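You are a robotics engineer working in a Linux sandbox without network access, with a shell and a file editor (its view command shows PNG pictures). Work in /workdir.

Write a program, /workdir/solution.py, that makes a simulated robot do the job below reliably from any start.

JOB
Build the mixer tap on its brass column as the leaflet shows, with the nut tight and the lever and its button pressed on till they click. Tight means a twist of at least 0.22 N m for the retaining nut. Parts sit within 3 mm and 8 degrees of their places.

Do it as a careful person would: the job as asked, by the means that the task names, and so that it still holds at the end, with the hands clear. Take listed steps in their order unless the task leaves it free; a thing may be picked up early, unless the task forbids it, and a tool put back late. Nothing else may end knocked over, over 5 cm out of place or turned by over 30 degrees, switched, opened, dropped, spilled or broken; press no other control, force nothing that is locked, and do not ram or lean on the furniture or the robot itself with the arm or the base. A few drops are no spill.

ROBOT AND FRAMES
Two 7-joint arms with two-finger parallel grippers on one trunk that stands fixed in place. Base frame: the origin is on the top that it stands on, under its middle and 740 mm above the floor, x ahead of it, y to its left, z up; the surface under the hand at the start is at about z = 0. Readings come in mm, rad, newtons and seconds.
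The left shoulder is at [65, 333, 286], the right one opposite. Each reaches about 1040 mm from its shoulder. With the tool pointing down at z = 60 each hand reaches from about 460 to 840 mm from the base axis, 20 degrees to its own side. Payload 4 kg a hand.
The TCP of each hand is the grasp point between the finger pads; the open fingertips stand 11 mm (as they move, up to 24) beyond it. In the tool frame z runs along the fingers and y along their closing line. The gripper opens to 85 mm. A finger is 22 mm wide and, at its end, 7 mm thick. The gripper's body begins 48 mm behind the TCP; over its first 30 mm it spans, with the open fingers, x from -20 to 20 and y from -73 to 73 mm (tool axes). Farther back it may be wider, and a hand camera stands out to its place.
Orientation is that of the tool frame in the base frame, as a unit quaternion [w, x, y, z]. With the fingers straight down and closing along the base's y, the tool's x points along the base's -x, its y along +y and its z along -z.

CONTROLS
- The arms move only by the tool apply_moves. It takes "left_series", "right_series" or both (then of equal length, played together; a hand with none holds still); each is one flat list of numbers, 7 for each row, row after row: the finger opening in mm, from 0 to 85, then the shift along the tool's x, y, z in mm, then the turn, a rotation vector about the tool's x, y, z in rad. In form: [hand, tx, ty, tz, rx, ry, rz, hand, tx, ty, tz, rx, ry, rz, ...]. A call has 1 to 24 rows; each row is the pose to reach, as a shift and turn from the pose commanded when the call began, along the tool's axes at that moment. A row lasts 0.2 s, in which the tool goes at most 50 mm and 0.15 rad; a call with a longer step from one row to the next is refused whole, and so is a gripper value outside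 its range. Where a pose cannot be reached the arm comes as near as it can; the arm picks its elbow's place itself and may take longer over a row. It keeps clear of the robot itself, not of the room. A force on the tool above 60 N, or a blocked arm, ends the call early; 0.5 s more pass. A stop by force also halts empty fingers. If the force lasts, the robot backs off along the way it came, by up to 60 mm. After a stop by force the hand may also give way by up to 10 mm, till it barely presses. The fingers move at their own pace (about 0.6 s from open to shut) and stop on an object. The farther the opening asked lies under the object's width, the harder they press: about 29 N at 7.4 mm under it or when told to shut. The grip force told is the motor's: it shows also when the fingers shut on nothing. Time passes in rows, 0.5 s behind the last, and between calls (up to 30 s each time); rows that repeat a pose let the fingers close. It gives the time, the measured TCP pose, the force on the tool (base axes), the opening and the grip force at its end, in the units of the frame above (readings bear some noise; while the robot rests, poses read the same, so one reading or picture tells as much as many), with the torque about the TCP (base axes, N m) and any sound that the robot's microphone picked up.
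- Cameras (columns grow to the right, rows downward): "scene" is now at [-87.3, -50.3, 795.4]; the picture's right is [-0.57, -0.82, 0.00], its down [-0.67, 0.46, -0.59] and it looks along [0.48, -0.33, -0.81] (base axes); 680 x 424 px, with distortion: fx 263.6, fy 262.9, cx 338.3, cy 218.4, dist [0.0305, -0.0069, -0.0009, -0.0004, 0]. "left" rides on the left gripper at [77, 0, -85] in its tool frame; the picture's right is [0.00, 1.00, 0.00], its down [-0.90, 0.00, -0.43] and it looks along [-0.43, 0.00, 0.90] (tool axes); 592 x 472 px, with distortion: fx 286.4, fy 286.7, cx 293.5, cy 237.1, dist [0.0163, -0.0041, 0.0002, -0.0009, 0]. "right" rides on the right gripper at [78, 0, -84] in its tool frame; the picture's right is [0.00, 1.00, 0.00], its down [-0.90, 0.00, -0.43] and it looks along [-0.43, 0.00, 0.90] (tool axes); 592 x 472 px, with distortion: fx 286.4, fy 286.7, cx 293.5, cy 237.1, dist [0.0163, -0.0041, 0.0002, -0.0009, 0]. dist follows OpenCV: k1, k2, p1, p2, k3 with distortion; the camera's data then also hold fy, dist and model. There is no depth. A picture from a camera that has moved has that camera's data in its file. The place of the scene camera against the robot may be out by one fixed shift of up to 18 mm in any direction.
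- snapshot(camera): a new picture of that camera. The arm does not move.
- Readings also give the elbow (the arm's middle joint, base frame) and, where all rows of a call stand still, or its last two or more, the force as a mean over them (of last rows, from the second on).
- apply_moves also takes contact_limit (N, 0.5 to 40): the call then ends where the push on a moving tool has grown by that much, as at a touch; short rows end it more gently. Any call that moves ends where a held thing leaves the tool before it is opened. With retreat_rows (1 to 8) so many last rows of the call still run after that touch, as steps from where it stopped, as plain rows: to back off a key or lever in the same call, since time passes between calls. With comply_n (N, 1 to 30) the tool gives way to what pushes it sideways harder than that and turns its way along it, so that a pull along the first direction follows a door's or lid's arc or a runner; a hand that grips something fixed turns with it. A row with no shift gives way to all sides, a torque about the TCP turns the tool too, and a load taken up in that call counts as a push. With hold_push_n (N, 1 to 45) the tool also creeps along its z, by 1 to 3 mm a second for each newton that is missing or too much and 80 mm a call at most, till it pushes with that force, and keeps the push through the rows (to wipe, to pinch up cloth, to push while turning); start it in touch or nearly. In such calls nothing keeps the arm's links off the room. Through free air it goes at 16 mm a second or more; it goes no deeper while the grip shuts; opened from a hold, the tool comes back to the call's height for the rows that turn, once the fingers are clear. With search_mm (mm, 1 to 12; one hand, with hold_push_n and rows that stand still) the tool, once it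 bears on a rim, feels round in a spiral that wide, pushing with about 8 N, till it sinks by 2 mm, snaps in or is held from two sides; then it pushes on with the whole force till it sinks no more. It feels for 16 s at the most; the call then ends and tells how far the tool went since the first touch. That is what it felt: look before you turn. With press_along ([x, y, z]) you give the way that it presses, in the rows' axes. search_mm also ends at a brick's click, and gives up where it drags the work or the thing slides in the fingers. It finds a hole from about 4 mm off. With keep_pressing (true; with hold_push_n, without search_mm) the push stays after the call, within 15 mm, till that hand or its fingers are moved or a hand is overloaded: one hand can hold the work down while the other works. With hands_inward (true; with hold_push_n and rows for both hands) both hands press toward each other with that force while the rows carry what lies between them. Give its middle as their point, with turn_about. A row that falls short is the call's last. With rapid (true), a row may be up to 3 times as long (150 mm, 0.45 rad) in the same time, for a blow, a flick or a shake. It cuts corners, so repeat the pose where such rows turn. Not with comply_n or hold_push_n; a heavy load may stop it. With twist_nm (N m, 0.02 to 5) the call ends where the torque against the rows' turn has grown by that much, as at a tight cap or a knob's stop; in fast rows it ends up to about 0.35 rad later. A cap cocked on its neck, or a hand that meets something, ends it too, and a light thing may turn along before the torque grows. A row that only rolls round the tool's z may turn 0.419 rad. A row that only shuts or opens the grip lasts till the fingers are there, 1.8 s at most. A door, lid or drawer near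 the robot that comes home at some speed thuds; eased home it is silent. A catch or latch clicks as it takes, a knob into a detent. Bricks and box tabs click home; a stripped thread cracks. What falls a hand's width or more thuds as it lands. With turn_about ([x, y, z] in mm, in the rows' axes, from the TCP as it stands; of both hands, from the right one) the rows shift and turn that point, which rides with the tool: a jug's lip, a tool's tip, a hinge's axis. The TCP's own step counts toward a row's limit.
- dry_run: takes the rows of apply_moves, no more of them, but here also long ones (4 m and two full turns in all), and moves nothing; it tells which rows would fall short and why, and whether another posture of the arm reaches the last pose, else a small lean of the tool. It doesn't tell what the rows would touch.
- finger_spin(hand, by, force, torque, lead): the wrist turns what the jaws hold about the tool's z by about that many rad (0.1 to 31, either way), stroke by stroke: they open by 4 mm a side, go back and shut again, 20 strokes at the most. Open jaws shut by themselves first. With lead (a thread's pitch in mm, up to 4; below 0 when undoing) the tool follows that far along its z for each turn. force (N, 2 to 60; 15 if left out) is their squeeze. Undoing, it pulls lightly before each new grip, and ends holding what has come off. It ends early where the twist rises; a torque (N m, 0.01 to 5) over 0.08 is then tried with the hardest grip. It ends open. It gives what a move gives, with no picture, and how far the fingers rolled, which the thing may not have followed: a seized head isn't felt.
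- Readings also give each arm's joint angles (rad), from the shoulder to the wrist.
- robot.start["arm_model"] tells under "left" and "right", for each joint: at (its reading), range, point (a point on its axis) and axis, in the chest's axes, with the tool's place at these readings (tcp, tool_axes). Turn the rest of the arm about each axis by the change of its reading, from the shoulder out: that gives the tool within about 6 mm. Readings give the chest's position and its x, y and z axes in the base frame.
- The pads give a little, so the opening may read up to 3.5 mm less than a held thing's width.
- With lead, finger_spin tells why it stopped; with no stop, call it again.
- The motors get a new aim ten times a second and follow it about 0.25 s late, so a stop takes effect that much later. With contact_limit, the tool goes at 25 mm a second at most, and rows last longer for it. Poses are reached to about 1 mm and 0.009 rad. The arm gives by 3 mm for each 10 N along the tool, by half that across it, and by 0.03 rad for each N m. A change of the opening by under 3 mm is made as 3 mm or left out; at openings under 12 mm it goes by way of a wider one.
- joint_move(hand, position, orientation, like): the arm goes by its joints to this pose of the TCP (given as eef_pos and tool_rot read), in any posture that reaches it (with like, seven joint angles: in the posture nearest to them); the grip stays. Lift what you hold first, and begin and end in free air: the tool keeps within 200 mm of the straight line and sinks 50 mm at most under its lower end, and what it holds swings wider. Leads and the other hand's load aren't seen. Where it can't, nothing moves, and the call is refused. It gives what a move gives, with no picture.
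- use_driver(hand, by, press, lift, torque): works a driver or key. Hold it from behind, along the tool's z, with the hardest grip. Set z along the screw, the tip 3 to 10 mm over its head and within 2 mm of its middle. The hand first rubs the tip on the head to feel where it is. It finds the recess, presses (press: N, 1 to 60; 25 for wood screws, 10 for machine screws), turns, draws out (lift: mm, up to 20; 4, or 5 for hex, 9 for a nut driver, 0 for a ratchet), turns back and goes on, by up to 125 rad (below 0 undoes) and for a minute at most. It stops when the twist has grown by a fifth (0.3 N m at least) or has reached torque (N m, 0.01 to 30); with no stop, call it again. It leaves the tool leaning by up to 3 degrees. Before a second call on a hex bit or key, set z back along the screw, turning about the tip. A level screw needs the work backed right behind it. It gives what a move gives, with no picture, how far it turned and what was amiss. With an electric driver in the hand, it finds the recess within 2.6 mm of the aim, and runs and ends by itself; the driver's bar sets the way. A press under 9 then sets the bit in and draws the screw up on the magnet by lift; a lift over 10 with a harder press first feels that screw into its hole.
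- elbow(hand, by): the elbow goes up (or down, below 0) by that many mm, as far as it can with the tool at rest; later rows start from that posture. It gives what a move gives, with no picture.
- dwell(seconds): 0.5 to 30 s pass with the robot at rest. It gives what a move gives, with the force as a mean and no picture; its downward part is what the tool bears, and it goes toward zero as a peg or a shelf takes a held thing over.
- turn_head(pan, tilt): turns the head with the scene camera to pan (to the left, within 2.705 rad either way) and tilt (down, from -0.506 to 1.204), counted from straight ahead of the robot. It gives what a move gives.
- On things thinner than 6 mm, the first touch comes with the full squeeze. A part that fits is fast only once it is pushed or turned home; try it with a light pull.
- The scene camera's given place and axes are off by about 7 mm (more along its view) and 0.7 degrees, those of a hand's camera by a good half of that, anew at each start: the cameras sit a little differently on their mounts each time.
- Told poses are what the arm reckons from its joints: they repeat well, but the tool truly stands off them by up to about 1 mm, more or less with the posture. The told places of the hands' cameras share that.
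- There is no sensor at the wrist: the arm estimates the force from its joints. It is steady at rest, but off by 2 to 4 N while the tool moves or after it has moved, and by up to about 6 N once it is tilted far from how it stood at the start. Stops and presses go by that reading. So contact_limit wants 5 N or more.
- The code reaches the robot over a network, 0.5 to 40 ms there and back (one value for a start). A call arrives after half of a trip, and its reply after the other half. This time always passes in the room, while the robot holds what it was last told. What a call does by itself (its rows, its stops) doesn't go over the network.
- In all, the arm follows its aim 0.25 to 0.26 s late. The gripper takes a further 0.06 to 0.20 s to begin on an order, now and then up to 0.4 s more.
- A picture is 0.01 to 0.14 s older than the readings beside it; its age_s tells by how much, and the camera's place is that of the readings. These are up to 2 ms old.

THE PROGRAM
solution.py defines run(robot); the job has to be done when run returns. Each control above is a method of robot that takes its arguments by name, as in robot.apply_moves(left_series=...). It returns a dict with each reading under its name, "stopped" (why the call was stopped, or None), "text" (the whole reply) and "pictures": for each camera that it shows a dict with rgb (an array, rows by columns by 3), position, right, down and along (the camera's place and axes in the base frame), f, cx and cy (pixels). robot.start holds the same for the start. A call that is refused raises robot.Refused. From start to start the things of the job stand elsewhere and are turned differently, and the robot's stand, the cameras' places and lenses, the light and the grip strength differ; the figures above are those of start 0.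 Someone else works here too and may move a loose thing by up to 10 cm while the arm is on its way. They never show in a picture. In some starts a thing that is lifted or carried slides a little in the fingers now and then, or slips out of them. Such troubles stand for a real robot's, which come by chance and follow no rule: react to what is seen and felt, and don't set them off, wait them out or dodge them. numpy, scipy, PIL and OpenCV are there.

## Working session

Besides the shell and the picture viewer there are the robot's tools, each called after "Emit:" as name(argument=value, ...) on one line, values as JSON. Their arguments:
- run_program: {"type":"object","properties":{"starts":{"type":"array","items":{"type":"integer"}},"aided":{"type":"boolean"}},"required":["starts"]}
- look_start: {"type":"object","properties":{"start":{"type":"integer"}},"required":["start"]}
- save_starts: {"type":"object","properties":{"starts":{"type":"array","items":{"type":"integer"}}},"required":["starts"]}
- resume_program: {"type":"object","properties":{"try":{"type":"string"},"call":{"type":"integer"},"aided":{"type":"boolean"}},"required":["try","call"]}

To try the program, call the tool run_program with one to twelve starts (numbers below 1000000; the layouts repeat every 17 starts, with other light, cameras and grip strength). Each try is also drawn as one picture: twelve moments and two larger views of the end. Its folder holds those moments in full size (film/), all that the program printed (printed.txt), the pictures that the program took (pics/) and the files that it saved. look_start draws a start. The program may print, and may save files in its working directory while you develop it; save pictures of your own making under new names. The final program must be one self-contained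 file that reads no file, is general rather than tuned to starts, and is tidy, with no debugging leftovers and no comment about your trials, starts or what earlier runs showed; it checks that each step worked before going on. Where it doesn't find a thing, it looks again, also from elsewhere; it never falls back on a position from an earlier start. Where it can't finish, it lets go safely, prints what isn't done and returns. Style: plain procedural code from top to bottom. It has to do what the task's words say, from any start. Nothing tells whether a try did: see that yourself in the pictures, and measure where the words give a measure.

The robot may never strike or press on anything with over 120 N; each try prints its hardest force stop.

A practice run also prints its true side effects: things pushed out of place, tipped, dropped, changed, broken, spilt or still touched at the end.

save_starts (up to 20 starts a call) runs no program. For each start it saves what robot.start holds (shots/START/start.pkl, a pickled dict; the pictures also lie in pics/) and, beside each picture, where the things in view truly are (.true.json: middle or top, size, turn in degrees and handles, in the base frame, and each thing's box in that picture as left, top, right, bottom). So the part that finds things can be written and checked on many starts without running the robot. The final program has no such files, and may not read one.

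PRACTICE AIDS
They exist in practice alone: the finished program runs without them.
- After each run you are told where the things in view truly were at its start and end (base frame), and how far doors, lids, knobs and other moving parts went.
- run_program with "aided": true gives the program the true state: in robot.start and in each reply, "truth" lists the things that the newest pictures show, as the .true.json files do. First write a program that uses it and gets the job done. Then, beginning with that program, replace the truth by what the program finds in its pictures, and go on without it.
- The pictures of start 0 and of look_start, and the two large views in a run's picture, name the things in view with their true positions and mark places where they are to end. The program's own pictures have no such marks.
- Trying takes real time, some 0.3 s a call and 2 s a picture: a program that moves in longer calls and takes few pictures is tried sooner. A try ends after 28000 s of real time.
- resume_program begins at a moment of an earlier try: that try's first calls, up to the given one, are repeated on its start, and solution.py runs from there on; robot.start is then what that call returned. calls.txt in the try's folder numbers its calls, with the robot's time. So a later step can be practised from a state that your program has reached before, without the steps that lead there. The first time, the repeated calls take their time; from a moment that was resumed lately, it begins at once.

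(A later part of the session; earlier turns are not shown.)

```bash
cd /workdir && cat src/a_head.py src/b_arm.py src/c_move.py src/d_cam.py
```

```text
"""Builds the mixer tap on its brass column. Lengths are in mm, angles in rad, forces in N."""
from functools import lru_cache
from itertools import islice, product

import cv2
import numpy as np
from scipy.spatial.transform import Rotation

HANDS = ("left", "right")
UP = np.array([0.0, 0.0, 1.0])
WRIST = 309.5                   # from the wrist's middle to the TCP
UPPER_ARM, FOREARM = 420.8, 314.3

state = {}                      # the robot, its last reply and all that has been found out


class Trouble(Exception):
    """A step did not work out."""


class View(dict):
    """A picture and its camera's data; it is hashable so that what is worked out from it can be kept for a while."""
    __hash__ = object.__hash__


# ---------------------------------------------------------------- geometry

def turn(rotvec):
    return Rotation.from_rotvec(np.asarray(rotvec, float)).as_matrix()


def rotvec(matrix):
    return Rotation.from_matrix(matrix).as_rotvec()


def unit(vector):
    return np.asarray(vector, float) / np.linalg.norm(vector)


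def wrap(angle):
    return (angle + np.pi) % (2 * np.pi) - np.pi


def heading(angle):
    return np.array([np.cos(angle), np.sin(angle), 0.0])


def bearing(vector):
    return float(np.arctan2(vector[1], vector[0]))


def compose(outer, inner):
    """A pose (position and axes) given within another one."""
    return outer[0] + outer[1] @ inner[0], outer[1] @ inner[1]


def inverse(frame):
    return -frame[1].T @ frame[0], frame[1].T


def raised(frame, height):
    return frame[0] + height * UP, frame[1]


def backed(tool, distance):
    return tool[0] - distance * tool[1][:, 2], tool[1]


def down(yaw, lean=0.0):
    """Tool axes with the fingers down and the camera toward yaw; lean tips the wrist toward the camera."""
    return turn(yaw * UP) @ turn([0, lean, 0]) @ np.diag([1.0, -1.0, -1.0])


# ---------------------------------------------------------------- the arms

def pose(hand):
    w, x, y, z = state["reply"][hand + "_tool_rot"]
    return np.array(state["reply"][hand + "_eef_pos"], float), Rotation.from_quat([x, y, z, w]).as_matrix()


def joints(hand):
    return np.array(state["reply"][hand + "_joint angles"], float)


def shoulder(hand):
    base = state["model"][hand]["point"][0]
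    return np.array([base[0], base[1], 0.0]) + state["chest"]


def fingertip(opening):
    """How far the fingertips stand beyond the TCP."""
    return float(np.interp(opening, [0, 25, 45, 65, 85], [24.1, 23.9, 21.7, 17.6, 10.8]))


def forward(hand, angles):
    """Tool position and axes, and the joints' points and axes, for seven joint angles."""
    model = state["model"][hand]
    steps = Rotation.from_rotvec(np.array(model["axis"]) * (angles - model["at"])[:, None]).as_matrix()
    axes, shift, points, directions = np.eye(3), state["chest"], [], []
    for point, axis, step in zip(np.array(model["point"]), np.array(model["axis"]), steps):
        points.append(axes @ point + shift)
        directions.append(axes @ axis)
        axes = axes @ step
        shift = points[-1] - axes @ point
    tool = axes @ np.array(model["tool_axes"]).T
    return axes @ model["tcp"] + shift, tool, np.array(points), np.array(directions)


def posture(hand, position, axes):
    """Joint angles with the elbow straight above the line from shoulder to wrist, or None if out of reach."""
    reach = position - WRIST * axes[:, 2] - shoulder(hand)
    span = np.linalg.norm(reach)
    if not 252 < span < 715:
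        return None
    side = 1 if hand == "right" else -1
    bend = np.arccos((span ** 2 - UPPER_ARM ** 2 - FOREARM ** 2) / (2 * UPPER_ARM * FOREARM))
    raised = np.arccos(reach[2] / span) - np.arcsin(FOREARM * np.sin(bend) / span)
    roll = wrap(bearing(axes[:, 0]) - bearing(reach))
    angles = np.array([side * bearing(reach), raised, 0, bend, 0, np.pi - raised - bend, side * roll])
    free = [0, 1, 3, 4, 5, 6]
    for _ in range(25):
        tcp, tool, points, directions = forward(hand, angles)
        error = np.concatenate([(position - tcp) / 300, rotvec(axes @ tool.T)])
        if np.linalg.norm(error) < 2e-3:
            angles = wrap(angles)
            limits = np.array(state["model"][hand]["range"])
            inside = (angles > limits[:, 0] + 0.03) & (angles < limits[:, 1] - 0.03)
            return angles if inside.all() else None
        slope = np.vstack([np.cross(directions, tcp - points).T / 300, directions.T])[:, free]
        step = np.linalg.solve(slope.T @ slope + 1e-4 * np.eye(6), slope.T @ error)
        angles[free] += step / max(1.0, np.abs(step).max() / 0.5)
    return None


def call(name, **arguments):
    """Uses one control of the robot and keeps its reply."""
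    try:
        reply = getattr(state["robot"], name)(**arguments)
    except state["robot"].Refused as refusal:
        raise Trouble("%s was refused: %s" % (name, refusal))
    if "t" in reply:
        state["reply"] = reply
    if "snap" in str(reply.get("heard")):
        state["clicks"] += 1
    trace(name, reply) #DBG
    return reply


def series(hand, start, poses, opening):
    position, axes = start
    rows, twist = [], np.zeros(3)
    for row_position, row_axes in poses:
        short = rotvec(axes.T @ row_axes)
        long = short - 2 * np.pi * short / max(np.linalg.norm(short), 1e-9)
        twist = long if np.linalg.norm(long - twist) < np.linalg.norm(short - twist) else short
        rows.append([opening, *(axes.T @ (row_position - position)), *twist])
    return {hand + "_series": [float(number) for row in rows for number in row]}


def follow(hand, poses, opening=None, **options):
    """Plays a list of tool poses, in as many calls as it takes. Returns why it was stopped, or None."""
    if opening is not None:
        state["opening"][hand] = opening
    start = pose(hand)
    for first in range(0, len(poses), 20):
        chunk = poses[first:first + 20]
        reply = call("apply_moves", **series(hand, start, chunk, state["opening"][hand]), **options)
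        if reply["stopped"]:
            return reply["stopped"]
        start = chunk[-1]
    return None


def line(start, end, step=35.0):
    twist = rotvec(start[1].T @ end[1])
    count = int(np.ceil(max(np.linalg.norm(end[0] - start[0]) / step, np.linalg.norm(twist) / 0.13, 1)))
    return [(start[0] + (end[0] - start[0]) * part, start[1] @ turn(twist * part))
            for part in np.arange(1, count + 1) / count]


def move(hand, position, axes=None, opening=None, step=35.0, **options):
    """Moves the tool along a straight line."""
    start = pose(hand)
    end = (np.asarray(position, float), start[1] if axes is None else axes)
    return follow(hand, line(start, end, step), opening, **options)


def settle(hand, position, axes):
    """Asks for a pose until the arm has truly come to it."""
    for _ in range(3):
        here, tool = pose(hand)
        if np.linalg.norm(here - position) < 0.4 and np.linalg.norm(rotvec(axes @ tool.T)) < 0.006:
            return
        stop = follow(hand, line((here, tool), (position, axes), 10) + [(position, axes)])
        if stop:
            raise Trouble("the %s arm was stopped: %s" % (hand, stop))


def set_opening(hand, opening):
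    follow(hand, [pose(hand)] * 3, opening)
    return state["reply"][hand + "_width"]


def reposture(hand, position, axes):
    """Goes to a pose by the joints, ending with the elbow up."""
    x, y, z, w = Rotation.from_matrix(axes).as_quat()
    angles = posture(hand, position, axes)
    if angles is None:
        raise Trouble("the %s arm cannot reach %s" % (hand, np.round(position)))
    call("joint_move", hand=hand, position=position.tolist(), orientation=[w, x, y, z], like=angles.tolist())


def polar(hand, position, axes):
    """A pose as wrist place (from the shoulder), roll against the arm's plane, and the remaining lean."""
    reach = position - WRIST * axes[:, 2] - shoulder(hand)
    lean = np.cross(-UP, axes[:, 2])
    lean = lean * np.arccos(np.clip(-axes[2, 2], -1, 1)) / max(np.linalg.norm(lean), 1e-9)
    yaw = bearing((turn(-lean) @ axes)[:, 0])
    return reach, wrap(yaw - bearing(reach)), turn(-yaw * UP) @ lean


def swing(hand, start, end):
    """Poses from start to end that keep the wrist off the shoulder and the last joint off its stop."""
    (reach0, roll0, lean0), (reach1, roll1, lean1) = polar(hand, *start), polar(hand, *end)
    if np.linalg.norm(start[0] - pose(hand)[0]) < 400 and abs(roll0) > 2.2:
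        told = joints(hand)[6] * (1 if hand == "right" else -1)
        roll0 = told + wrap(roll0 - told) if abs(told) > 1.6 else roll0
    radius0, radius1 = np.hypot(*reach0[:2]), np.hypot(*reach1[:2])
    dense = []
    for part in np.linspace(0, 1, 300):
        azimuth = bearing(reach0) + part * (bearing(reach1) - bearing(reach0))
        chord = reach0 + part * (reach1 - reach0)
        radius = max(chord @ heading(azimuth), min(radius0 + part * (radius1 - radius0), 300))
        yaw = azimuth + roll0 + part * (roll1 - roll0)
        axes = turn(yaw * UP) @ turn(lean0 + part * (lean1 - lean0)) @ down(0)
        dense.append((shoulder(hand) + radius * heading(azimuth) + chord[2] * UP + WRIST * axes[:, 2], axes))
    poses, last = [], dense[0]
    for here in dense[1:-1]:
        if np.linalg.norm(here[0] - last[0]) > 32 or np.linalg.norm(rotvec(last[1].T @ here[1])) > 0.115:
            poses.append(here)
            last = here
    return poses + [end]


def in_reach(hand, poses):
    """Asks the robot whether the arm can follow these poses from where it is."""
    picks = np.unique(np.linspace(0, len(poses) - 1, 24).round().astype(int))
    try:
        reply = call("dry_run", **series(hand, pose(hand), [poses[i] for i in picks], state["opening"][hand]))
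    except Trouble as refusal:
        dbg('REFUSED',str(refusal)[:100]) #DBG
        return False
    if "fall short" in reply["text"]: dbg(reply['text'][:200]) #DBG
    return "fall short" not in reply["text"]

# ---------------------------------------------------------------- cameras

CAMERA_PLACE, CAMERA_TILT = np.array([77.0, 0.0, -84.6]), 0.445     # of a hand's camera, in the tool frame


def as_view(camera, picture):
    """A picture with all that is needed to measure in it."""
    view = View(camera=camera, rgb=np.asarray(picture["rgb"]), dist=np.array(picture["dist"], float),
                told=(np.array(picture["position"], float),
                      np.column_stack([picture["right"], picture["down"], picture["along"]])),
                lens=np.array([[picture["f"], 0, picture["cx"]], [0, picture["fy"], picture["cy"]], [0, 0, 1.0]]))
    if camera in HANDS:
        view["tool"], view["width"] = pose(camera), state["reply"][camera + "_width"]
    note(view) #DBG
    return view


def look(camera):
    return as_view(camera, call("snapshot", camera=camera)["pictures"][camera])


def camera_pose(view, mount=None):
    """The told place and axes of the camera, corrected by how it sits on its mount."""
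    mount = state["mount"][view["camera"]] if mount is None else mount
    position, axes = view["told"]
    return position - state["offset"][view["camera"]] + axes @ mount[:3], axes @ turn(mount[3:])


def told_offset(views):
    """The steady shift between the told places of a hand's camera and the told poses of its tool."""
    slope = np.vstack([np.hstack([np.eye(3), view["told"][1]]) for view in views] + [0.02 * np.eye(6)])
    shifts = [view["told"][0] - view["tool"][0] - view["tool"][1] @ CAMERA_PLACE for view in views] + [np.zeros(6)]
    return np.linalg.lstsq(slope, np.concatenate(shifts), rcond=None)[0][:3]


def project(view, points, mount=None):
    position, axes = camera_pose(view, mount)
    local = (np.asarray(points, float) - position) @ axes
    depth = np.maximum(local[..., 2], 1e-3)
    x, y = np.clip(local[..., 0] / depth, -2, 2), np.clip(local[..., 1] / depth, -2, 2)
    k1, k2, p1, p2 = view["dist"][:4]
    r2 = x * x + y * y
    gain = 1 + k1 * r2 + k2 * r2 * r2
    u = x * gain + 2 * p1 * x * y + p2 * (r2 + 2 * x * x)
    v = y * gain + 2 * p2 * x * y + p1 * (r2 + 2 * y * y)
    lens = view["lens"]
    return np.stack([lens[0, 0] * u + lens[0, 2], lens[1, 1] * v + lens[1, 2]], axis=-1)


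def on_plane(view, pixels, height):
    """Where the rays through these pixels meet a level plane."""
    position, axes = camera_pose(view)
    flat = cv2.undistortPoints(np.array(pixels, float).reshape(-1, 1, 2), view["lens"], view["dist"])[:, 0]
    rays = np.column_stack([flat, np.ones(len(flat))]) @ axes.T
    return position + rays * ((height - position[2]) / np.minimum(rays[:, 2], -1e-3))[:, None]


def sample(image, pixels):
    """The image's values between its pixels; zero outside it."""
    shape = pixels.shape[:-1]
    flat = pixels.reshape(-1, 2).astype(np.float32)
    padded = np.concatenate([flat, np.zeros((-len(flat) % 512, 2), np.float32)]).reshape(-1, 512, 2)
    values = cv2.remap(image, padded, None, cv2.INTER_LINEAR)
    return values.reshape((-1,) + image.shape[2:])[:len(flat)].reshape(shape + image.shape[2:])


def in_sight(view, points):
    """Which points lie inside the picture and are not behind the hand's own fingers."""
    position, axes = camera_pose(view)
    pixels = project(view, points)
    rows, columns = view["rgb"].shape[:2]
    u, v = pixels[..., 0], pixels[..., 1]
    inside = (u > 2) & (u < columns - 3) & (v > 2) & (v < rows - 3) & ((points - position) @ axes[:, 2] > 20)
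    if view["camera"] in HANDS:
        tcp, tool = view["tool"]
        eye, local = (position - tcp) @ tool, (points - tcp) @ tool
        gap, tip = view["width"] / 2, fingertip(view["width"])
        for x in (12, 0, -12):
            part = (eye[0] - x) / np.maximum(eye[0] - local[..., 0], 1e-3)
            aside, depth = np.abs(eye[1] + part * (local[..., 1] - eye[1])), eye[2] + part * (local[..., 2] - eye[2])
            finger = (aside > gap - 1.5) & (depth < tip + 2) & ((aside < gap + 11) | (depth < tip - 16))
            inside &= ~((part < 1) & (finger | (depth < -30)))
    return inside


def ground(x_range, y_range, pitch, height):
    xs, ys = np.meshgrid(np.arange(*x_range, pitch), np.arange(*y_range, pitch), indexing="ij")
    return np.stack([xs, ys, np.full(xs.shape, float(height))], axis=-1)


def bench_colour(view, logs):
    """The commonest green on the bench in this view or, if it shows too little, in the camera's last one."""
    points = ground((-60, 560), (-1200, 800), 5, 0).reshape(-1, 3)
    seen = sample(cv2.blur(logs, (3, 3)), project(view, points[in_sight(view, points)]))
    red, blue = seen[:, 1], seen[:, 2]
    seen = seen[(red + blue < -0.16) & (red > -0.5) & (red < 0.15) & (blue > -0.6) & (blue < 0.05)]
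    if len(seen) > 400:
        counts, reds, blues = np.histogram2d(seen[:, 1], seen[:, 2], 65, [[-0.5, 0.15], [-0.6, 0.05]])
        i, j = np.unravel_index(cv2.GaussianBlur(counts, (0, 0), 2).argmax(), counts.shape)
        state["bench"][view["camera"]] = np.median(seen[np.hypot(seen[:, 1] - reds[i], seen[:, 2] - blues[j]) < 0.06], axis=0)
    return state["bench"].get(view["camera"], np.float32([4.7, -0.17, -0.23]))


@lru_cache(2)
def colours(view):
    """Per pixel: brightness, redness and blueness, as logarithms against the green of the bench."""
    logs = np.log(cv2.GaussianBlur(view["rgb"].astype(np.float32), (0, 0), 0.7) + 6)
    logs = np.dstack([logs.mean(axis=2), logs[..., 0] - logs[..., 1], logs[..., 2] - logs[..., 1]])
    if "bench" not in view:
        view["bench"] = bench_colour(view, logs)
    return logs - view["bench"]


def peaks(score, spacing, least):
    """Indices of the local maxima above a least value, the best first."""
    tops = cv2.dilate(score, np.ones((2 * spacing + 1,) * 2, np.uint8))
    found = np.argwhere((score >= tops) & (score > least))
    return [tuple(index) for index in found[np.argsort(-score[tuple(found.T)])]]
```

```bash
cd /workdir && cat src/e_fit.py src/f_plate.py src/g_parts.py src/h_room.py
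```

```text
# ---------------------------------------------------------------- fitting outlines to pictures
# An outline is an array with a row for each edge point: the point, the edge's direction, and the change of colour
# (in the layers of shades) that is expected across the edge, from its right side to its left.


def edge_rows(points, directions, change):
    points = np.asarray(points, float)
    change = np.pad(unit(change), (0, 5 - len(change)))
    return np.hstack([points, np.broadcast_to(directions, points.shape), np.tile(change, (len(points), 1))])


def circle(radius, height, change, middle=(0, 0), count=48):
    """A level circle; change is the colour inside it less that outside it."""
    angles = np.arange(count) * 2 * np.pi / count
    cos, sin = np.cos(angles), np.sin(angles)
    points = np.column_stack([middle[0] + radius * cos, middle[1] + radius * sin, np.full(count, height)])
    return edge_rows(points, np.column_stack([-sin, cos, 0 * cos]), change)


def stroke(start, end, change, count=8):
    return edge_rows(np.linspace(start, end, count), unit(np.subtract(end, start)), change)


def flanks(eye, start, end, radius, change, count=8):
    """The two outer edges of a round bar as the eye sees them; change is the bar's colour less that beside it."""
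    start, end = np.array(start, float), np.array(end, float)
    along = unit(end - start)
    toward = eye - start - along * ((eye - start) @ along)
    near = min(radius / max(np.linalg.norm(toward), 1e-9), 1.0)
    toward = unit(toward + 1e-9)
    forth, aside = radius * near * toward, radius * np.sqrt(1 - near ** 2) * np.cross(along, toward)
    return np.vstack([stroke(start + forth + aside, end + forth + aside, change, count),
                      stroke(end + forth - aside, start + forth - aside, change, count)])


def drum(eye, radius, low, high, change):
    """The silhouette of a cylinder about the z axis."""
    top, bottom = circle(radius, high, change), circle(radius, low, change)
    near = top[:, :2] @ eye[:2] > radius ** 2
    rows = [top[near != (eye[2] > high)], bottom[near != (eye[2] < low)]]
    count = int(np.hypot(*eye[:2]) / np.linalg.norm(eye) * (high - low) / 2.5)
    if near.any() and count > 1:
        rows.append(flanks(eye, (0, 0, low), (0, 0, high), radius, change, count))
    return np.vstack(rows)


def behind(points, eye, radius, low, high):
    """Which points an upright cylinder about the z axis hides from the eye."""
    along = eye - points
    rise = np.where(np.abs(along[:, 2]) < 1e-6, 1e-6, along[:, 2])
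    enter, leave = np.sort([(low - points[:, 2]) / rise, (high - points[:, 2]) / rise], axis=0)
    enter, leave = np.maximum(enter, 0), np.minimum(leave, 1)
    nearest = -np.sum(points[:, :2] * along[:, :2], axis=1) / np.maximum(np.sum(along[:, :2] ** 2, axis=1), 1e-9)
    gap = np.linalg.norm(points[:, :2] + along[:, :2] * np.clip(nearest, enter, leave)[:, None], axis=1)
    return (leave > enter + 1e-6) & (gap < radius)


@lru_cache(7)
def shades(view):
    """The picture, scaled so that the bench reads 1 in every colour, with two more layers: how grey and how blue it is."""
    _, red, blue = colours(view).transpose(2, 0, 1)
    grey = np.clip(red / 0.17, 0, 1) * np.clip((blue + 0.2) / 0.15, 0, 1) * np.clip((0.42 - red) / 0.12, 0, 1)
    level, red, blue = view["bench"]
    bench = np.exp(level - (red + blue) / 3 + np.float32([red, 0, blue]))
    layers = np.dstack([(view["rgb"] + np.float32(6)) / bench, 0.5 * grey, 0.5 * likeness(view, BLUE)])
    return cv2.GaussianBlur(layers, (0, 0), 0.8)


def left_of(pixels, ahead):
    """Unit vectors across an edge in the picture, toward its left side."""
    along = ahead - pixels
    along /= np.maximum(np.linalg.norm(along, axis=-1, keepdims=True), 1e-9)
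    return np.stack([along[..., 1], -along[..., 0]], axis=-1)


def find_edges(view, pixels, normals, change, reach):
    """For each edge point, the offset along its normal of the best edge within reach, and that edge's strength."""
    offsets = np.arange(-reach - 1.5, reach + 1.6, 0.5)
    profile = sample(shades(view), pixels[:, None] + normals[:, None] * offsets[None, :, None])
    strength = np.maximum(np.sum((profile[:, 4:] - profile[:, :-4]) * change[:, None], axis=-1), 0)
    offsets = offsets[2:-2]
    is_top = (strength[:, 1:-1] >= strength[:, :-2]) & (strength[:, 1:-1] > strength[:, 2:])
    liking = np.sqrt(strength[:, 1:-1]) * is_top * np.exp(-0.5 * (offsets[1:-1] / reach) ** 2)
    rows, best = np.arange(len(pixels)), liking.argmax(axis=1) + 1
    before, top, after = strength[rows, best - 1], strength[rows, best], strength[rows, best + 1]
    fraction = np.clip(0.5 * (after - before) / np.maximum(2 * top - before - after, 1e-6), -0.5, 0.5)
    return offsets[best] + 0.5 * fraction, top * (liking.max(axis=1) > 0)


def fit(views, outline, placed, guess, reaches, prior=None):
    """Fits numbers so that an outline lies on the edges in the pictures.

    placed(numbers, view) gives the outline's position and axes and the camera's mount; outline(eye) gives the edges
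    seen from a place in the outline's own frame. Returns the numbers and the share of edge points that were met.
    """
    numbers = np.array(guess, float)

    def pixels_of(values, view, points):
        position, axes, mount = placed(values, view)
        return project(view, position + points @ axes.T, mount)

    def misses(values):
        parts = [weight * np.sum((pixels_of(values, view, points) - found) * normals, axis=1)
                 for view, points, found, normals, weight in edges]
        return np.concatenate(parts)

    for reach in reaches:
        edges = []
        for view in views:
            position, axes, mount = placed(numbers, view)
            rows = outline(axes.T @ (camera_pose(view, mount)[0] - position))
            rows = rows[in_sight(view, position + rows[:, :3] @ axes.T)]
            if len(rows):
                pixels = pixels_of(numbers, view, rows[:, :3])
                normals = left_of(pixels, pixels_of(numbers, view, rows[:, :3] + 0.1 * rows[:, 3:6]))
                offsets, strength = find_edges(view, pixels, normals, rows[:, 6:], reach)
                weight = np.clip((strength - 0.04) / 0.12, 0, 1)
                edges.append((view, rows[:, :3], pixels + normals * offsets[:, None], normals, weight))
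        if sum(len(edge[1]) for edge in edges) < 12:
            return numbers, 0.0
        for _ in range(4):
            miss = misses(numbers)
            trust = 1 / (1 + (miss / max(0.4, reach / 4)) ** 2)
            slope = np.column_stack([(misses(numbers + 1e-4 * step) - miss) / 1e-4 for step in np.eye(len(numbers))])
            stiffness = 1e-6 + (0 if prior is None else 1 / np.square(prior)) * np.ones(len(numbers))
            numbers -= np.linalg.solve(slope.T @ (trust[:, None] * slope) + np.diag(stiffness),
                                       slope.T @ (trust * miss) + stiffness * (numbers - guess))
    weight = np.concatenate([edge[4] for edge in edges])
    state['dbg_edges'], state['dbg_miss'] = edges, misses(numbers) #DBG
    return numbers, float(np.mean((np.abs(misses(numbers)) < 0.9 * weight) & (weight > 0.2)))


# ---------------------------------------------------------------- the plate with the column

PLATE_TOP, DOT_SPAN = 20.0, 54.0


def shifted(image, x, y, pitch):
    """A map of the bench, read x and y mm farther on."""
    return np.roll(image, (-round(x / pitch), -round(y / pitch)), (0, 1))


def spot_plate(view):
    """Score (up to 3), middle and yaw of the best red dot, blue dot and dark triangle on wood."""
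    points = ground((150, 620), (-1000, 700), 2.5, PLATE_TOP)
    flat = sample(colours(view), project(view, points)) * in_sight(view, points)[..., None]
    inner = cv2.GaussianBlur(flat, (0, 0), 1.5)
    around = np.median([shifted(inner, *(16 * heading(a)[:2]), 2.5) for a in np.arange(10) * np.pi / 5], axis=0)
    spots = inner - around
    on_wood = (around[..., 1] > 0.22) & (around[..., 2] < -0.08)
    wood = ((inner[..., 1] > 0.22) & (inner[..., 2] < -0.08)).astype(np.float32)
    marks = [spots[..., 1] / 0.45, np.minimum(spots[..., 2] / 0.5, -spots[..., 1] / 0.2), -spots[..., 0] / 0.3]
    marks = [cv2.GaussianBlur(cv2.dilate(np.clip(mark * on_wood, 0, 1), np.ones((3, 3), np.uint8)), (0, 0), 0.7)
             for mark in marks]
    best = (0.0, None, None)
    for yaw in np.radians(np.arange(-180, 180, 3)):
        frame = turn(yaw * UP)[:2, :2]
        score = sum(shifted(mark, *(frame @ at), 2.5)
                    for mark, at in zip(marks, ([0, DOT_SPAN], [0, -DOT_SPAN], [-42, 0])))
        score *= sum(shifted(wood, *(frame @ [x, y]), 2.5) for x in (-28, 28) for y in (-62, -40, 40, 62)) / 8
        if score.max() > best[0]:
            best = (float(score.max()), points[np.unravel_index(score.argmax(), score.shape)], float(yaw))
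    return best



def plate_outline(eye):
    """The dots, the triangle and the screws, in the plate's frame."""
    corners = [(-51.45, 0, 0), (-37.56, -7.2, 0), (-37.56, 7.2, 0)]
    rows = [circle(8.75, 0, (0, -1, -0.2), (0, DOT_SPAN), 24), circle(8.75, 0, (-1, -0.3, 0.8), (0, -DOT_SPAN), 24)]
    rows += [stroke(corners[i], corners[i - 2], (-1, -0.6, -0.2))[2:-2] for i in range(3)]
    rows += [circle(3.66, 0.7, (0, 0.4, 1), (x, y), 12) for x in (-48, 48) for y in (-68, 68)]
    rows = np.vstack(rows)
    return rows[~behind(rows[:, :3], eye, 25, 0, 82)]


def fit_plate(views, middle, yaw, mount):
    """The plate's middle and yaw, the camera's mount, and the share of the marks' edges that were met."""
    def placed(numbers, view):
        return np.array([numbers[0], numbers[1], PLATE_TOP]), turn(numbers[2] * UP), numbers[3:]

    numbers, met = fit(views, plate_outline, placed, [middle[0], middle[1], yaw, *mount],
                       (12, 8, 5, 3, 2), [300, 300, 30, 15, 15, 15, 0.06, 0.06, 0.06])
    return np.array([numbers[0], numbers[1], 0.0]), numbers[2], numbers[3:], met


# ---------------------------------------------------------------- the parts
# A part's frame has its origin under the middle of its round body, z up its axis and x toward its tube, lug or handle.
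# tint: the ranges of its redness, blueness and perhaps brightness; face: inner radius, outer radius and height of its top face;
# grip: its width between the fingers, and how high over its underside the fingertips stay.

GREY, BRASS, RED = ((0.1, 0.38), (-0.17, 0.3), (-0.75, 9)), ((0.11, 0.48), (-3, -0.06)), ((0.62, 3), (-1, 0.6))
BLUE, TEAL = ((-3, 0.15), (0.38, 2)), ((-3, -0.13), (0.03, 0.6))
PARTS = {
    "foot ring": dict(tint=GREY, face=(22.7, 28, 11), radius=28.5, height=12, grip=(57, 1.5)),
    "glide ring": dict(tint=GREY, face=(22.5, 28, 7.5), radius=28, height=8, grip=(56, 1.5)),
    "spout": dict(tint=GREY, face=(22.7, 27.3, 42), radius=26.5, height=42, grip=(21, None)),
    "cartridge": dict(tint=BLUE, face=(0, 20, 22), radius=17.5, height=70, grip=(9, 49)),
    "nut": dict(tint=BRASS, face=(0, 25, 26), radius=25.5, height=30, grip=(51, 8)),
    "limiter ring": dict(tint=RED, face=(12, 16.5, 8), radius=16.5, height=9, grip=(33, 1.5)),
    "dome": dict(tint=GREY, face=(18.4, 26, 42), radius=29, height=43, grip=(58, 12)),
    "lever": dict(tint=GREY, face=(0, 20, 28), radius=21, height=28, grip=(42, 6)),
    "button": dict(tint=TEAL, face=(0, 9, 13), radius=9, height=15, grip=(18, 5)),
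}
KEYED = ("spout", "cartridge", "lever")
LIGHTER, DARKER, GREYER, BLUER = (1, 0.5, 1, 2), (-1, -0.5, -1, -2), (0, 0, 0, 1), (0, 0, 0, 0, 1)
TUBE = np.array([[40, 0, 25.0], [140, 0, 63.0]])
SPOUT_TIP = 0.23                # how far the spout tips forward when it stands on the bench
HANDLE = np.array([[30, 0, 23.5], [88, 0, 32.5]])


def outline_of(name, eye, keyed=True):
    """The edges of a part that can be seen from a place in its own frame."""
    if name == "foot ring":
        rows = [circle(22.7, 10.9, DARKER), circle(27.7, 11.3, LIGHTER)]
    elif name == "glide ring":
        rows = [circle(22.5, 7.2, DARKER), circle(28.3, 7.6, LIGHTER)]
    elif name == "spout":
        rows = [flanks(eye, *TUBE, 9, GREYER, 20)]
        if eye[2] > 42 + 0.5 * np.hypot(*eye[:2]):
            rows += [circle(22.5, 42, np.negative(GREYER)), circle(26.7, 42, GREYER)]
        else:
            rows += [drum(eye, 26, 0, 42, GREYER), flanks(eye, (161, 0, 31), (161, 0, 54), 10, GREYER, 8)]
    elif name == "cartridge":
        stem = [(4.3, -4.3, 69.6), (4.3, 4.3, 69.6), (-4.3, 4.3, 69.6), (-4.3, -4.3, 69.6)]
        lug = [(18, -3, 30), (21.4, -3, 30), (21.4, 3, 30), (18, 3, 30)]
        body, neck = drum(eye, 17.5, 0, 35.5, BLUER), drum(eye, 11.6, 35.5, 46.5, np.negative(BLUER))
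        rows = [body[~behind(body[:, :3], eye, 13, 35, 47) & ~behind(body[:, :3], eye, 7, 35, 70)],
                neck[behind(neck[:, :3], 2 * neck[:, :3].mean(axis=0) - eye, 17, 0, 35.5) & ~behind(neck[:, :3], eye, 7, 35, 70)]]
        if keyed:
            lug = np.vstack([stroke(lug[i], lug[i + 1], LIGHTER, 5)[1:-1] for i in range(3)])
            rows += [lug[~behind(lug[:, :3], eye, 17, 0, 35)]] + [stroke(stem[i - 1], stem[i], LIGHTER, 5)[1:-1] for i in range(4)]
    elif name == "nut":
        rows = [circle(12.4, 29.4, (-1, -0.7, 0)), circle(25.5, 29.5, (1, 0.3, -0.3))]
    elif name == "limiter ring":
        rows = [circle(11.9, 7.8, (-1, 0.3, 0)), circle(16.9, 8, (1, -0.3, -0.2))]
    elif name == "dome":
        rows = [circle(18.4, 43, DARKER), circle(27.4, 38.9, LIGHTER)]
    elif name == "lever":
        rows = [circle(5.8, 28, DARKER, count=24), circle(20.5, 27.3, (1, 0, 1), count=36),
                stroke(HANDLE[0] - [0, 9.1, 0], HANDLE[1] - [0, 8.3, 0], (0.4, 0.2, 0.4, 2), 16),
                stroke(HANDLE[1] + [0, 8.3, 0], HANDLE[0] + [0, 9.1, 0], (0.4, 0.2, 0.4, 2), 16)]
    else:
        rows = [drum(eye, 9.1, 5.5, 13.5, (-1, 0.3, 0.7))]
    return np.vstack(rows)


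@lru_cache(3)
def likeness(view, tint):
    """Per pixel, from 0 to 1: how well its colour matches a tint."""
    light, red, blue = colours(view).transpose(2, 0, 1)
    inside = [np.minimum(value - low, high - value) / blur + 0.5
              for value, (low, high), blur in zip((red, blue - 0.2 * light, light), tint, (0.08, 0.12, 0.3))]
    return np.clip(inside, 0, 1).prod(axis=0)


def spot(view, tint, face, x_range, y_range):
    """Scores (up to 1) and places of the round faces of this colour and size that the view shows."""
    inner, outer, height = face
    points = ground(x_range, y_range, 2.0, height)
    seen = in_sight(view, points)
    flat = sample(likeness(view, tint), project(view, points)) * seen
    x, y = np.meshgrid(*[np.arange(-40, 41, 2.0)] * 2, indexing="ij")
    radius, sector = np.hypot(x, y), np.floor(np.arctan2(y, x) / np.pi * 2 + 0.5) % 4

    def mean(image, mask):
        return cv2.filter2D(image, -1, (mask / mask.sum()).astype(np.float32), borderType=cv2.BORDER_CONSTANT)

    band = (radius >= inner) & (radius <= outer)
    arcs = np.array([mean(flat, band & (sector == k)) for k in range(4)])
    beside = mean(flat, (radius > outer + 4) & (radius < outer + 11))
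    if inner:
        beside = np.maximum(beside, mean(flat, radius < inner - 3))
    score = (arcs.mean(axis=0) + arcs.min(axis=0)) / 2 - beside
    score *= mean(seen.astype(np.float32), radius < outer + 6) > 0.9
    return [(float(score[index]), points[index] * [1, 1, 0]) for index in peaks(score, 8, 0.15)[:8]]


# ---------------------------------------------------------------- keeping clear of things
# A block is a rounded box: middle, axes, half sizes and radius. The hand and what it holds are a set of balls.

LOOSE_TOP = 100.0               # nothing that lies about on the bench is taller
LEAFLET_LEAN = 0.49


def bar(start, end, radius):
    along = np.subtract(end, start)
    axes = turn(bearing(along) * UP) @ turn([0, -np.arctan2(along[2], np.hypot(*along[:2])), 0])
    return np.add(start, end) / 2, axes, np.array([np.linalg.norm(along) / 2, 0, 0]), radius


def leaflet_block(foot, yaw, half_width):
    axes = turn(yaw * UP) @ turn([0, LEAFLET_LEAN, 0])
    return foot + axes @ [40, 0, 150], axes, np.array([40, half_width, 150]), 0.0


def blocks(with_tap=True):
    """The robot's own posts, the walls, the plate and the leaflet, and the tap as far as it is built."""
    found = [bar(shoulder(hand) * [1, 1, 0], shoulder(hand), 52) for hand in HANDS] + [bar([0, 0, 0], [0, 0, 750], 48)]
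    if "plate" in state:
        middle, front = state["plate"], state["front"]
        found += [(middle, front, np.array([59, 78, PLATE_TOP]), 0.0), state["leaflet"],
                  (middle + front @ [-850, 0, 0], front, np.array([500, 2000, 2000]), 0.0),
                  (middle + front @ [0, 1080, 0], front, np.array([2000, 500, 2000]), 0.0)]
        if "spout" in state["built"]:
            found += [bar(middle + front @ [40, 0, 65], middle + front @ [156, 0, 108], 11),
                      bar(middle + front @ [160, 0, 80], middle + front @ [160.1, 0, 104], 12)]
        if with_tap:
            found.append((middle, front, np.array([12, 12, state["top"] - 10]), 16.0))
            if "lever" in state["built"]:
                found.append(bar(middle + front @ [20, 0, 160], middle + front @ [90, 0, 168], 10))
    return found


def gaps(points, with_tap=True):
    """How far each point is from the nearest block."""
    least = np.full(points.shape[:-1], 999.0)
    for middle, axes, half, radius in blocks(with_tap):
        beyond = np.abs((points - middle) @ axes) - half
        gap = np.linalg.norm(np.maximum(beyond, 0), axis=-1) + np.minimum(beyond.max(axis=-1), 0)
        least = np.minimum(least, gap - radius)
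    return least


def hand_balls(opening):
    """Middles (tool frame) and radii."""
    gap, tip = opening / 2, fingertip(opening)
    finger = [(x, gap + y, tip - z, radius) for x in (-7, 7) for y, z, radius in ((3.5, 4, 4), (4, 16, 5), (6, 30, 6))]
    finger += [(0, gap + 12, tip - 50, 14), (0, gap / 2 + 32, -55, 20), (72, 25, -105, 22)]
    body = [(0, 0, -110, 42), (0, 0, -170, 48), (0, 0, -240, 50), (0, 0, -310, 55)]
    return np.array([(x, side * y, z, radius) for x, y, z, radius in finger for side in (-1, 1)] + body)


def part_balls(name, frame):
    """Middles and radii for a part in this pose."""
    radius, height = PARTS[name]["radius"], PARTS[name]["height"]
    small = min(radius, height / 2)
    balls = [(*((radius - small) * heading(angle)[:2]), z, small)
             for angle in np.arange(8) * np.pi / 4 for z in (small, height - small)]
    if name == "spout":
        balls += [(x, 0, 10 + 0.38 * x, 11) for x in range(40, 161, 12)] + [(160, 0, 42, 12)]
    if name == "lever":
        balls += [(x, 0, 16 + 0.15 * x, 8) for x in range(26, 91, 8)]
    balls = np.array(balls)
    return np.column_stack([balls_at(balls, [frame])[0], balls[:, 3]])


def balls_at(balls, poses):
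    """Where the balls' middles are at each of these poses."""
    return np.array([position + balls[:, :3] @ axes.T for position, axes in poses])


def clearance(balls, poses, with_tap=True):
    return float((gaps(balls_at(balls, poses), with_tap) - balls[:, 3]).min())


def travel(hand, position, axes, opening=None):
    """Goes to a pose over all that is in the way; by the joints where the tool's own way is not open."""
    end = (np.asarray(position, float), axes)
    other = HANDS[hand == "left"]
    if not state["parked"][other]:
        park(other)
    state["parked"][hand] = False
    balls = hand_balls(max(state["opening"][hand], opening or 0))
    if state["held"] and state["held"]["hand"] == hand:
        balls = np.vstack([balls, part_balls(state["held"]["name"], state["held"]["pose"])])
    start, poses = pose(hand), None
    for height in range(110, 400, 15):
        over = [(place + UP * max(height - place[2], 0), tool) for place, tool in (start, end)]
        across = over[:1] + swing(hand, *over)
        if (balls_at(balls, across)[..., 2] - balls[:, 3]).min() > LOOSE_TOP:
            if clearance(balls, across) > min(12, clearance(balls, [over[0]]) - 1, clearance(balls, [over[1]]) - 1, 400 - height):
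                poses = line(start, over[0]) + across[1:] + line(over[1], end)
                break
    if poses is None or not in_reach(hand, poses):
        over = [(place + UP * max(350 - place[2], 0), tool) for place, tool in (start, end)]
        dbg('joint move', hand, np.round(end[0])) #DBG
        if not in_reach(hand, line(start, over[0])):
            over[0] = (start[0] + UP * max(230 - start[0][2], 0), start[1])
        go(hand, line(start, over[0]))
        reposture(hand, *(over[1] if posture(hand, *over[1]) is not None else (end[0] + UP * max(250 - end[0][2], 0), axes)))
        poses = line(pose(hand), end)
        if not in_reach(hand, poses):
            raise Trouble("the %s arm cannot come down at %s" % (hand, np.round(end[0])))
    go(hand, poses, opening)


def go(hand, poses, opening=None):
    stop = follow(hand, poses, opening)
    if stop:
        raise Trouble("the %s arm was stopped on its way: %s" % (hand, stop))


def park(hand):
    """Lifts the hand clear of everything, in front of its shoulder, with the elbow up."""
    state["parked"] = dict.fromkeys(HANDS, True)
    tool = (shoulder(hand) * [1, 1, 0] + [330, 0, 330], down(0))
    travel(hand, *tool, None if state["held"] else 85)
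    if abs(joints(hand)[2]) > 0.8:
        dbg('untwist', hand, np.round(joints(hand), 1)) #DBG
        reposture(hand, *tool)
    state["parked"][hand] = True


def strain(hand, position, axes):
    """A cost for awkward poses: an arm that is long, folded or upright, a wrist rolled far, a reach across or back."""
    reach = position - WRIST * axes[:, 2] - shoulder(hand)
    span, roll = np.linalg.norm(reach), abs(wrap(bearing(axes[:, 0]) - bearing(reach)))
    if not 256 < span < 712:
        return np.inf
    upper_arm = np.arccos(reach[2] / span) - np.arccos((UPPER_ARM ** 2 + span ** 2 - FOREARM ** 2) / (2 * UPPER_ARM * span))
    across = position[1] * (1 if hand == "right" else -1)
    return (max(span - 560, 0) / 80 + max(285 - span, 0) / 30 + 15 * max(0.1 - upper_arm, 0) + 0.15 * roll
            + 4 * max(roll - 2.3, 0) + max(across, 0) / 150 + 5 * max(abs(bearing(reach)) - 1.45, 0))
```

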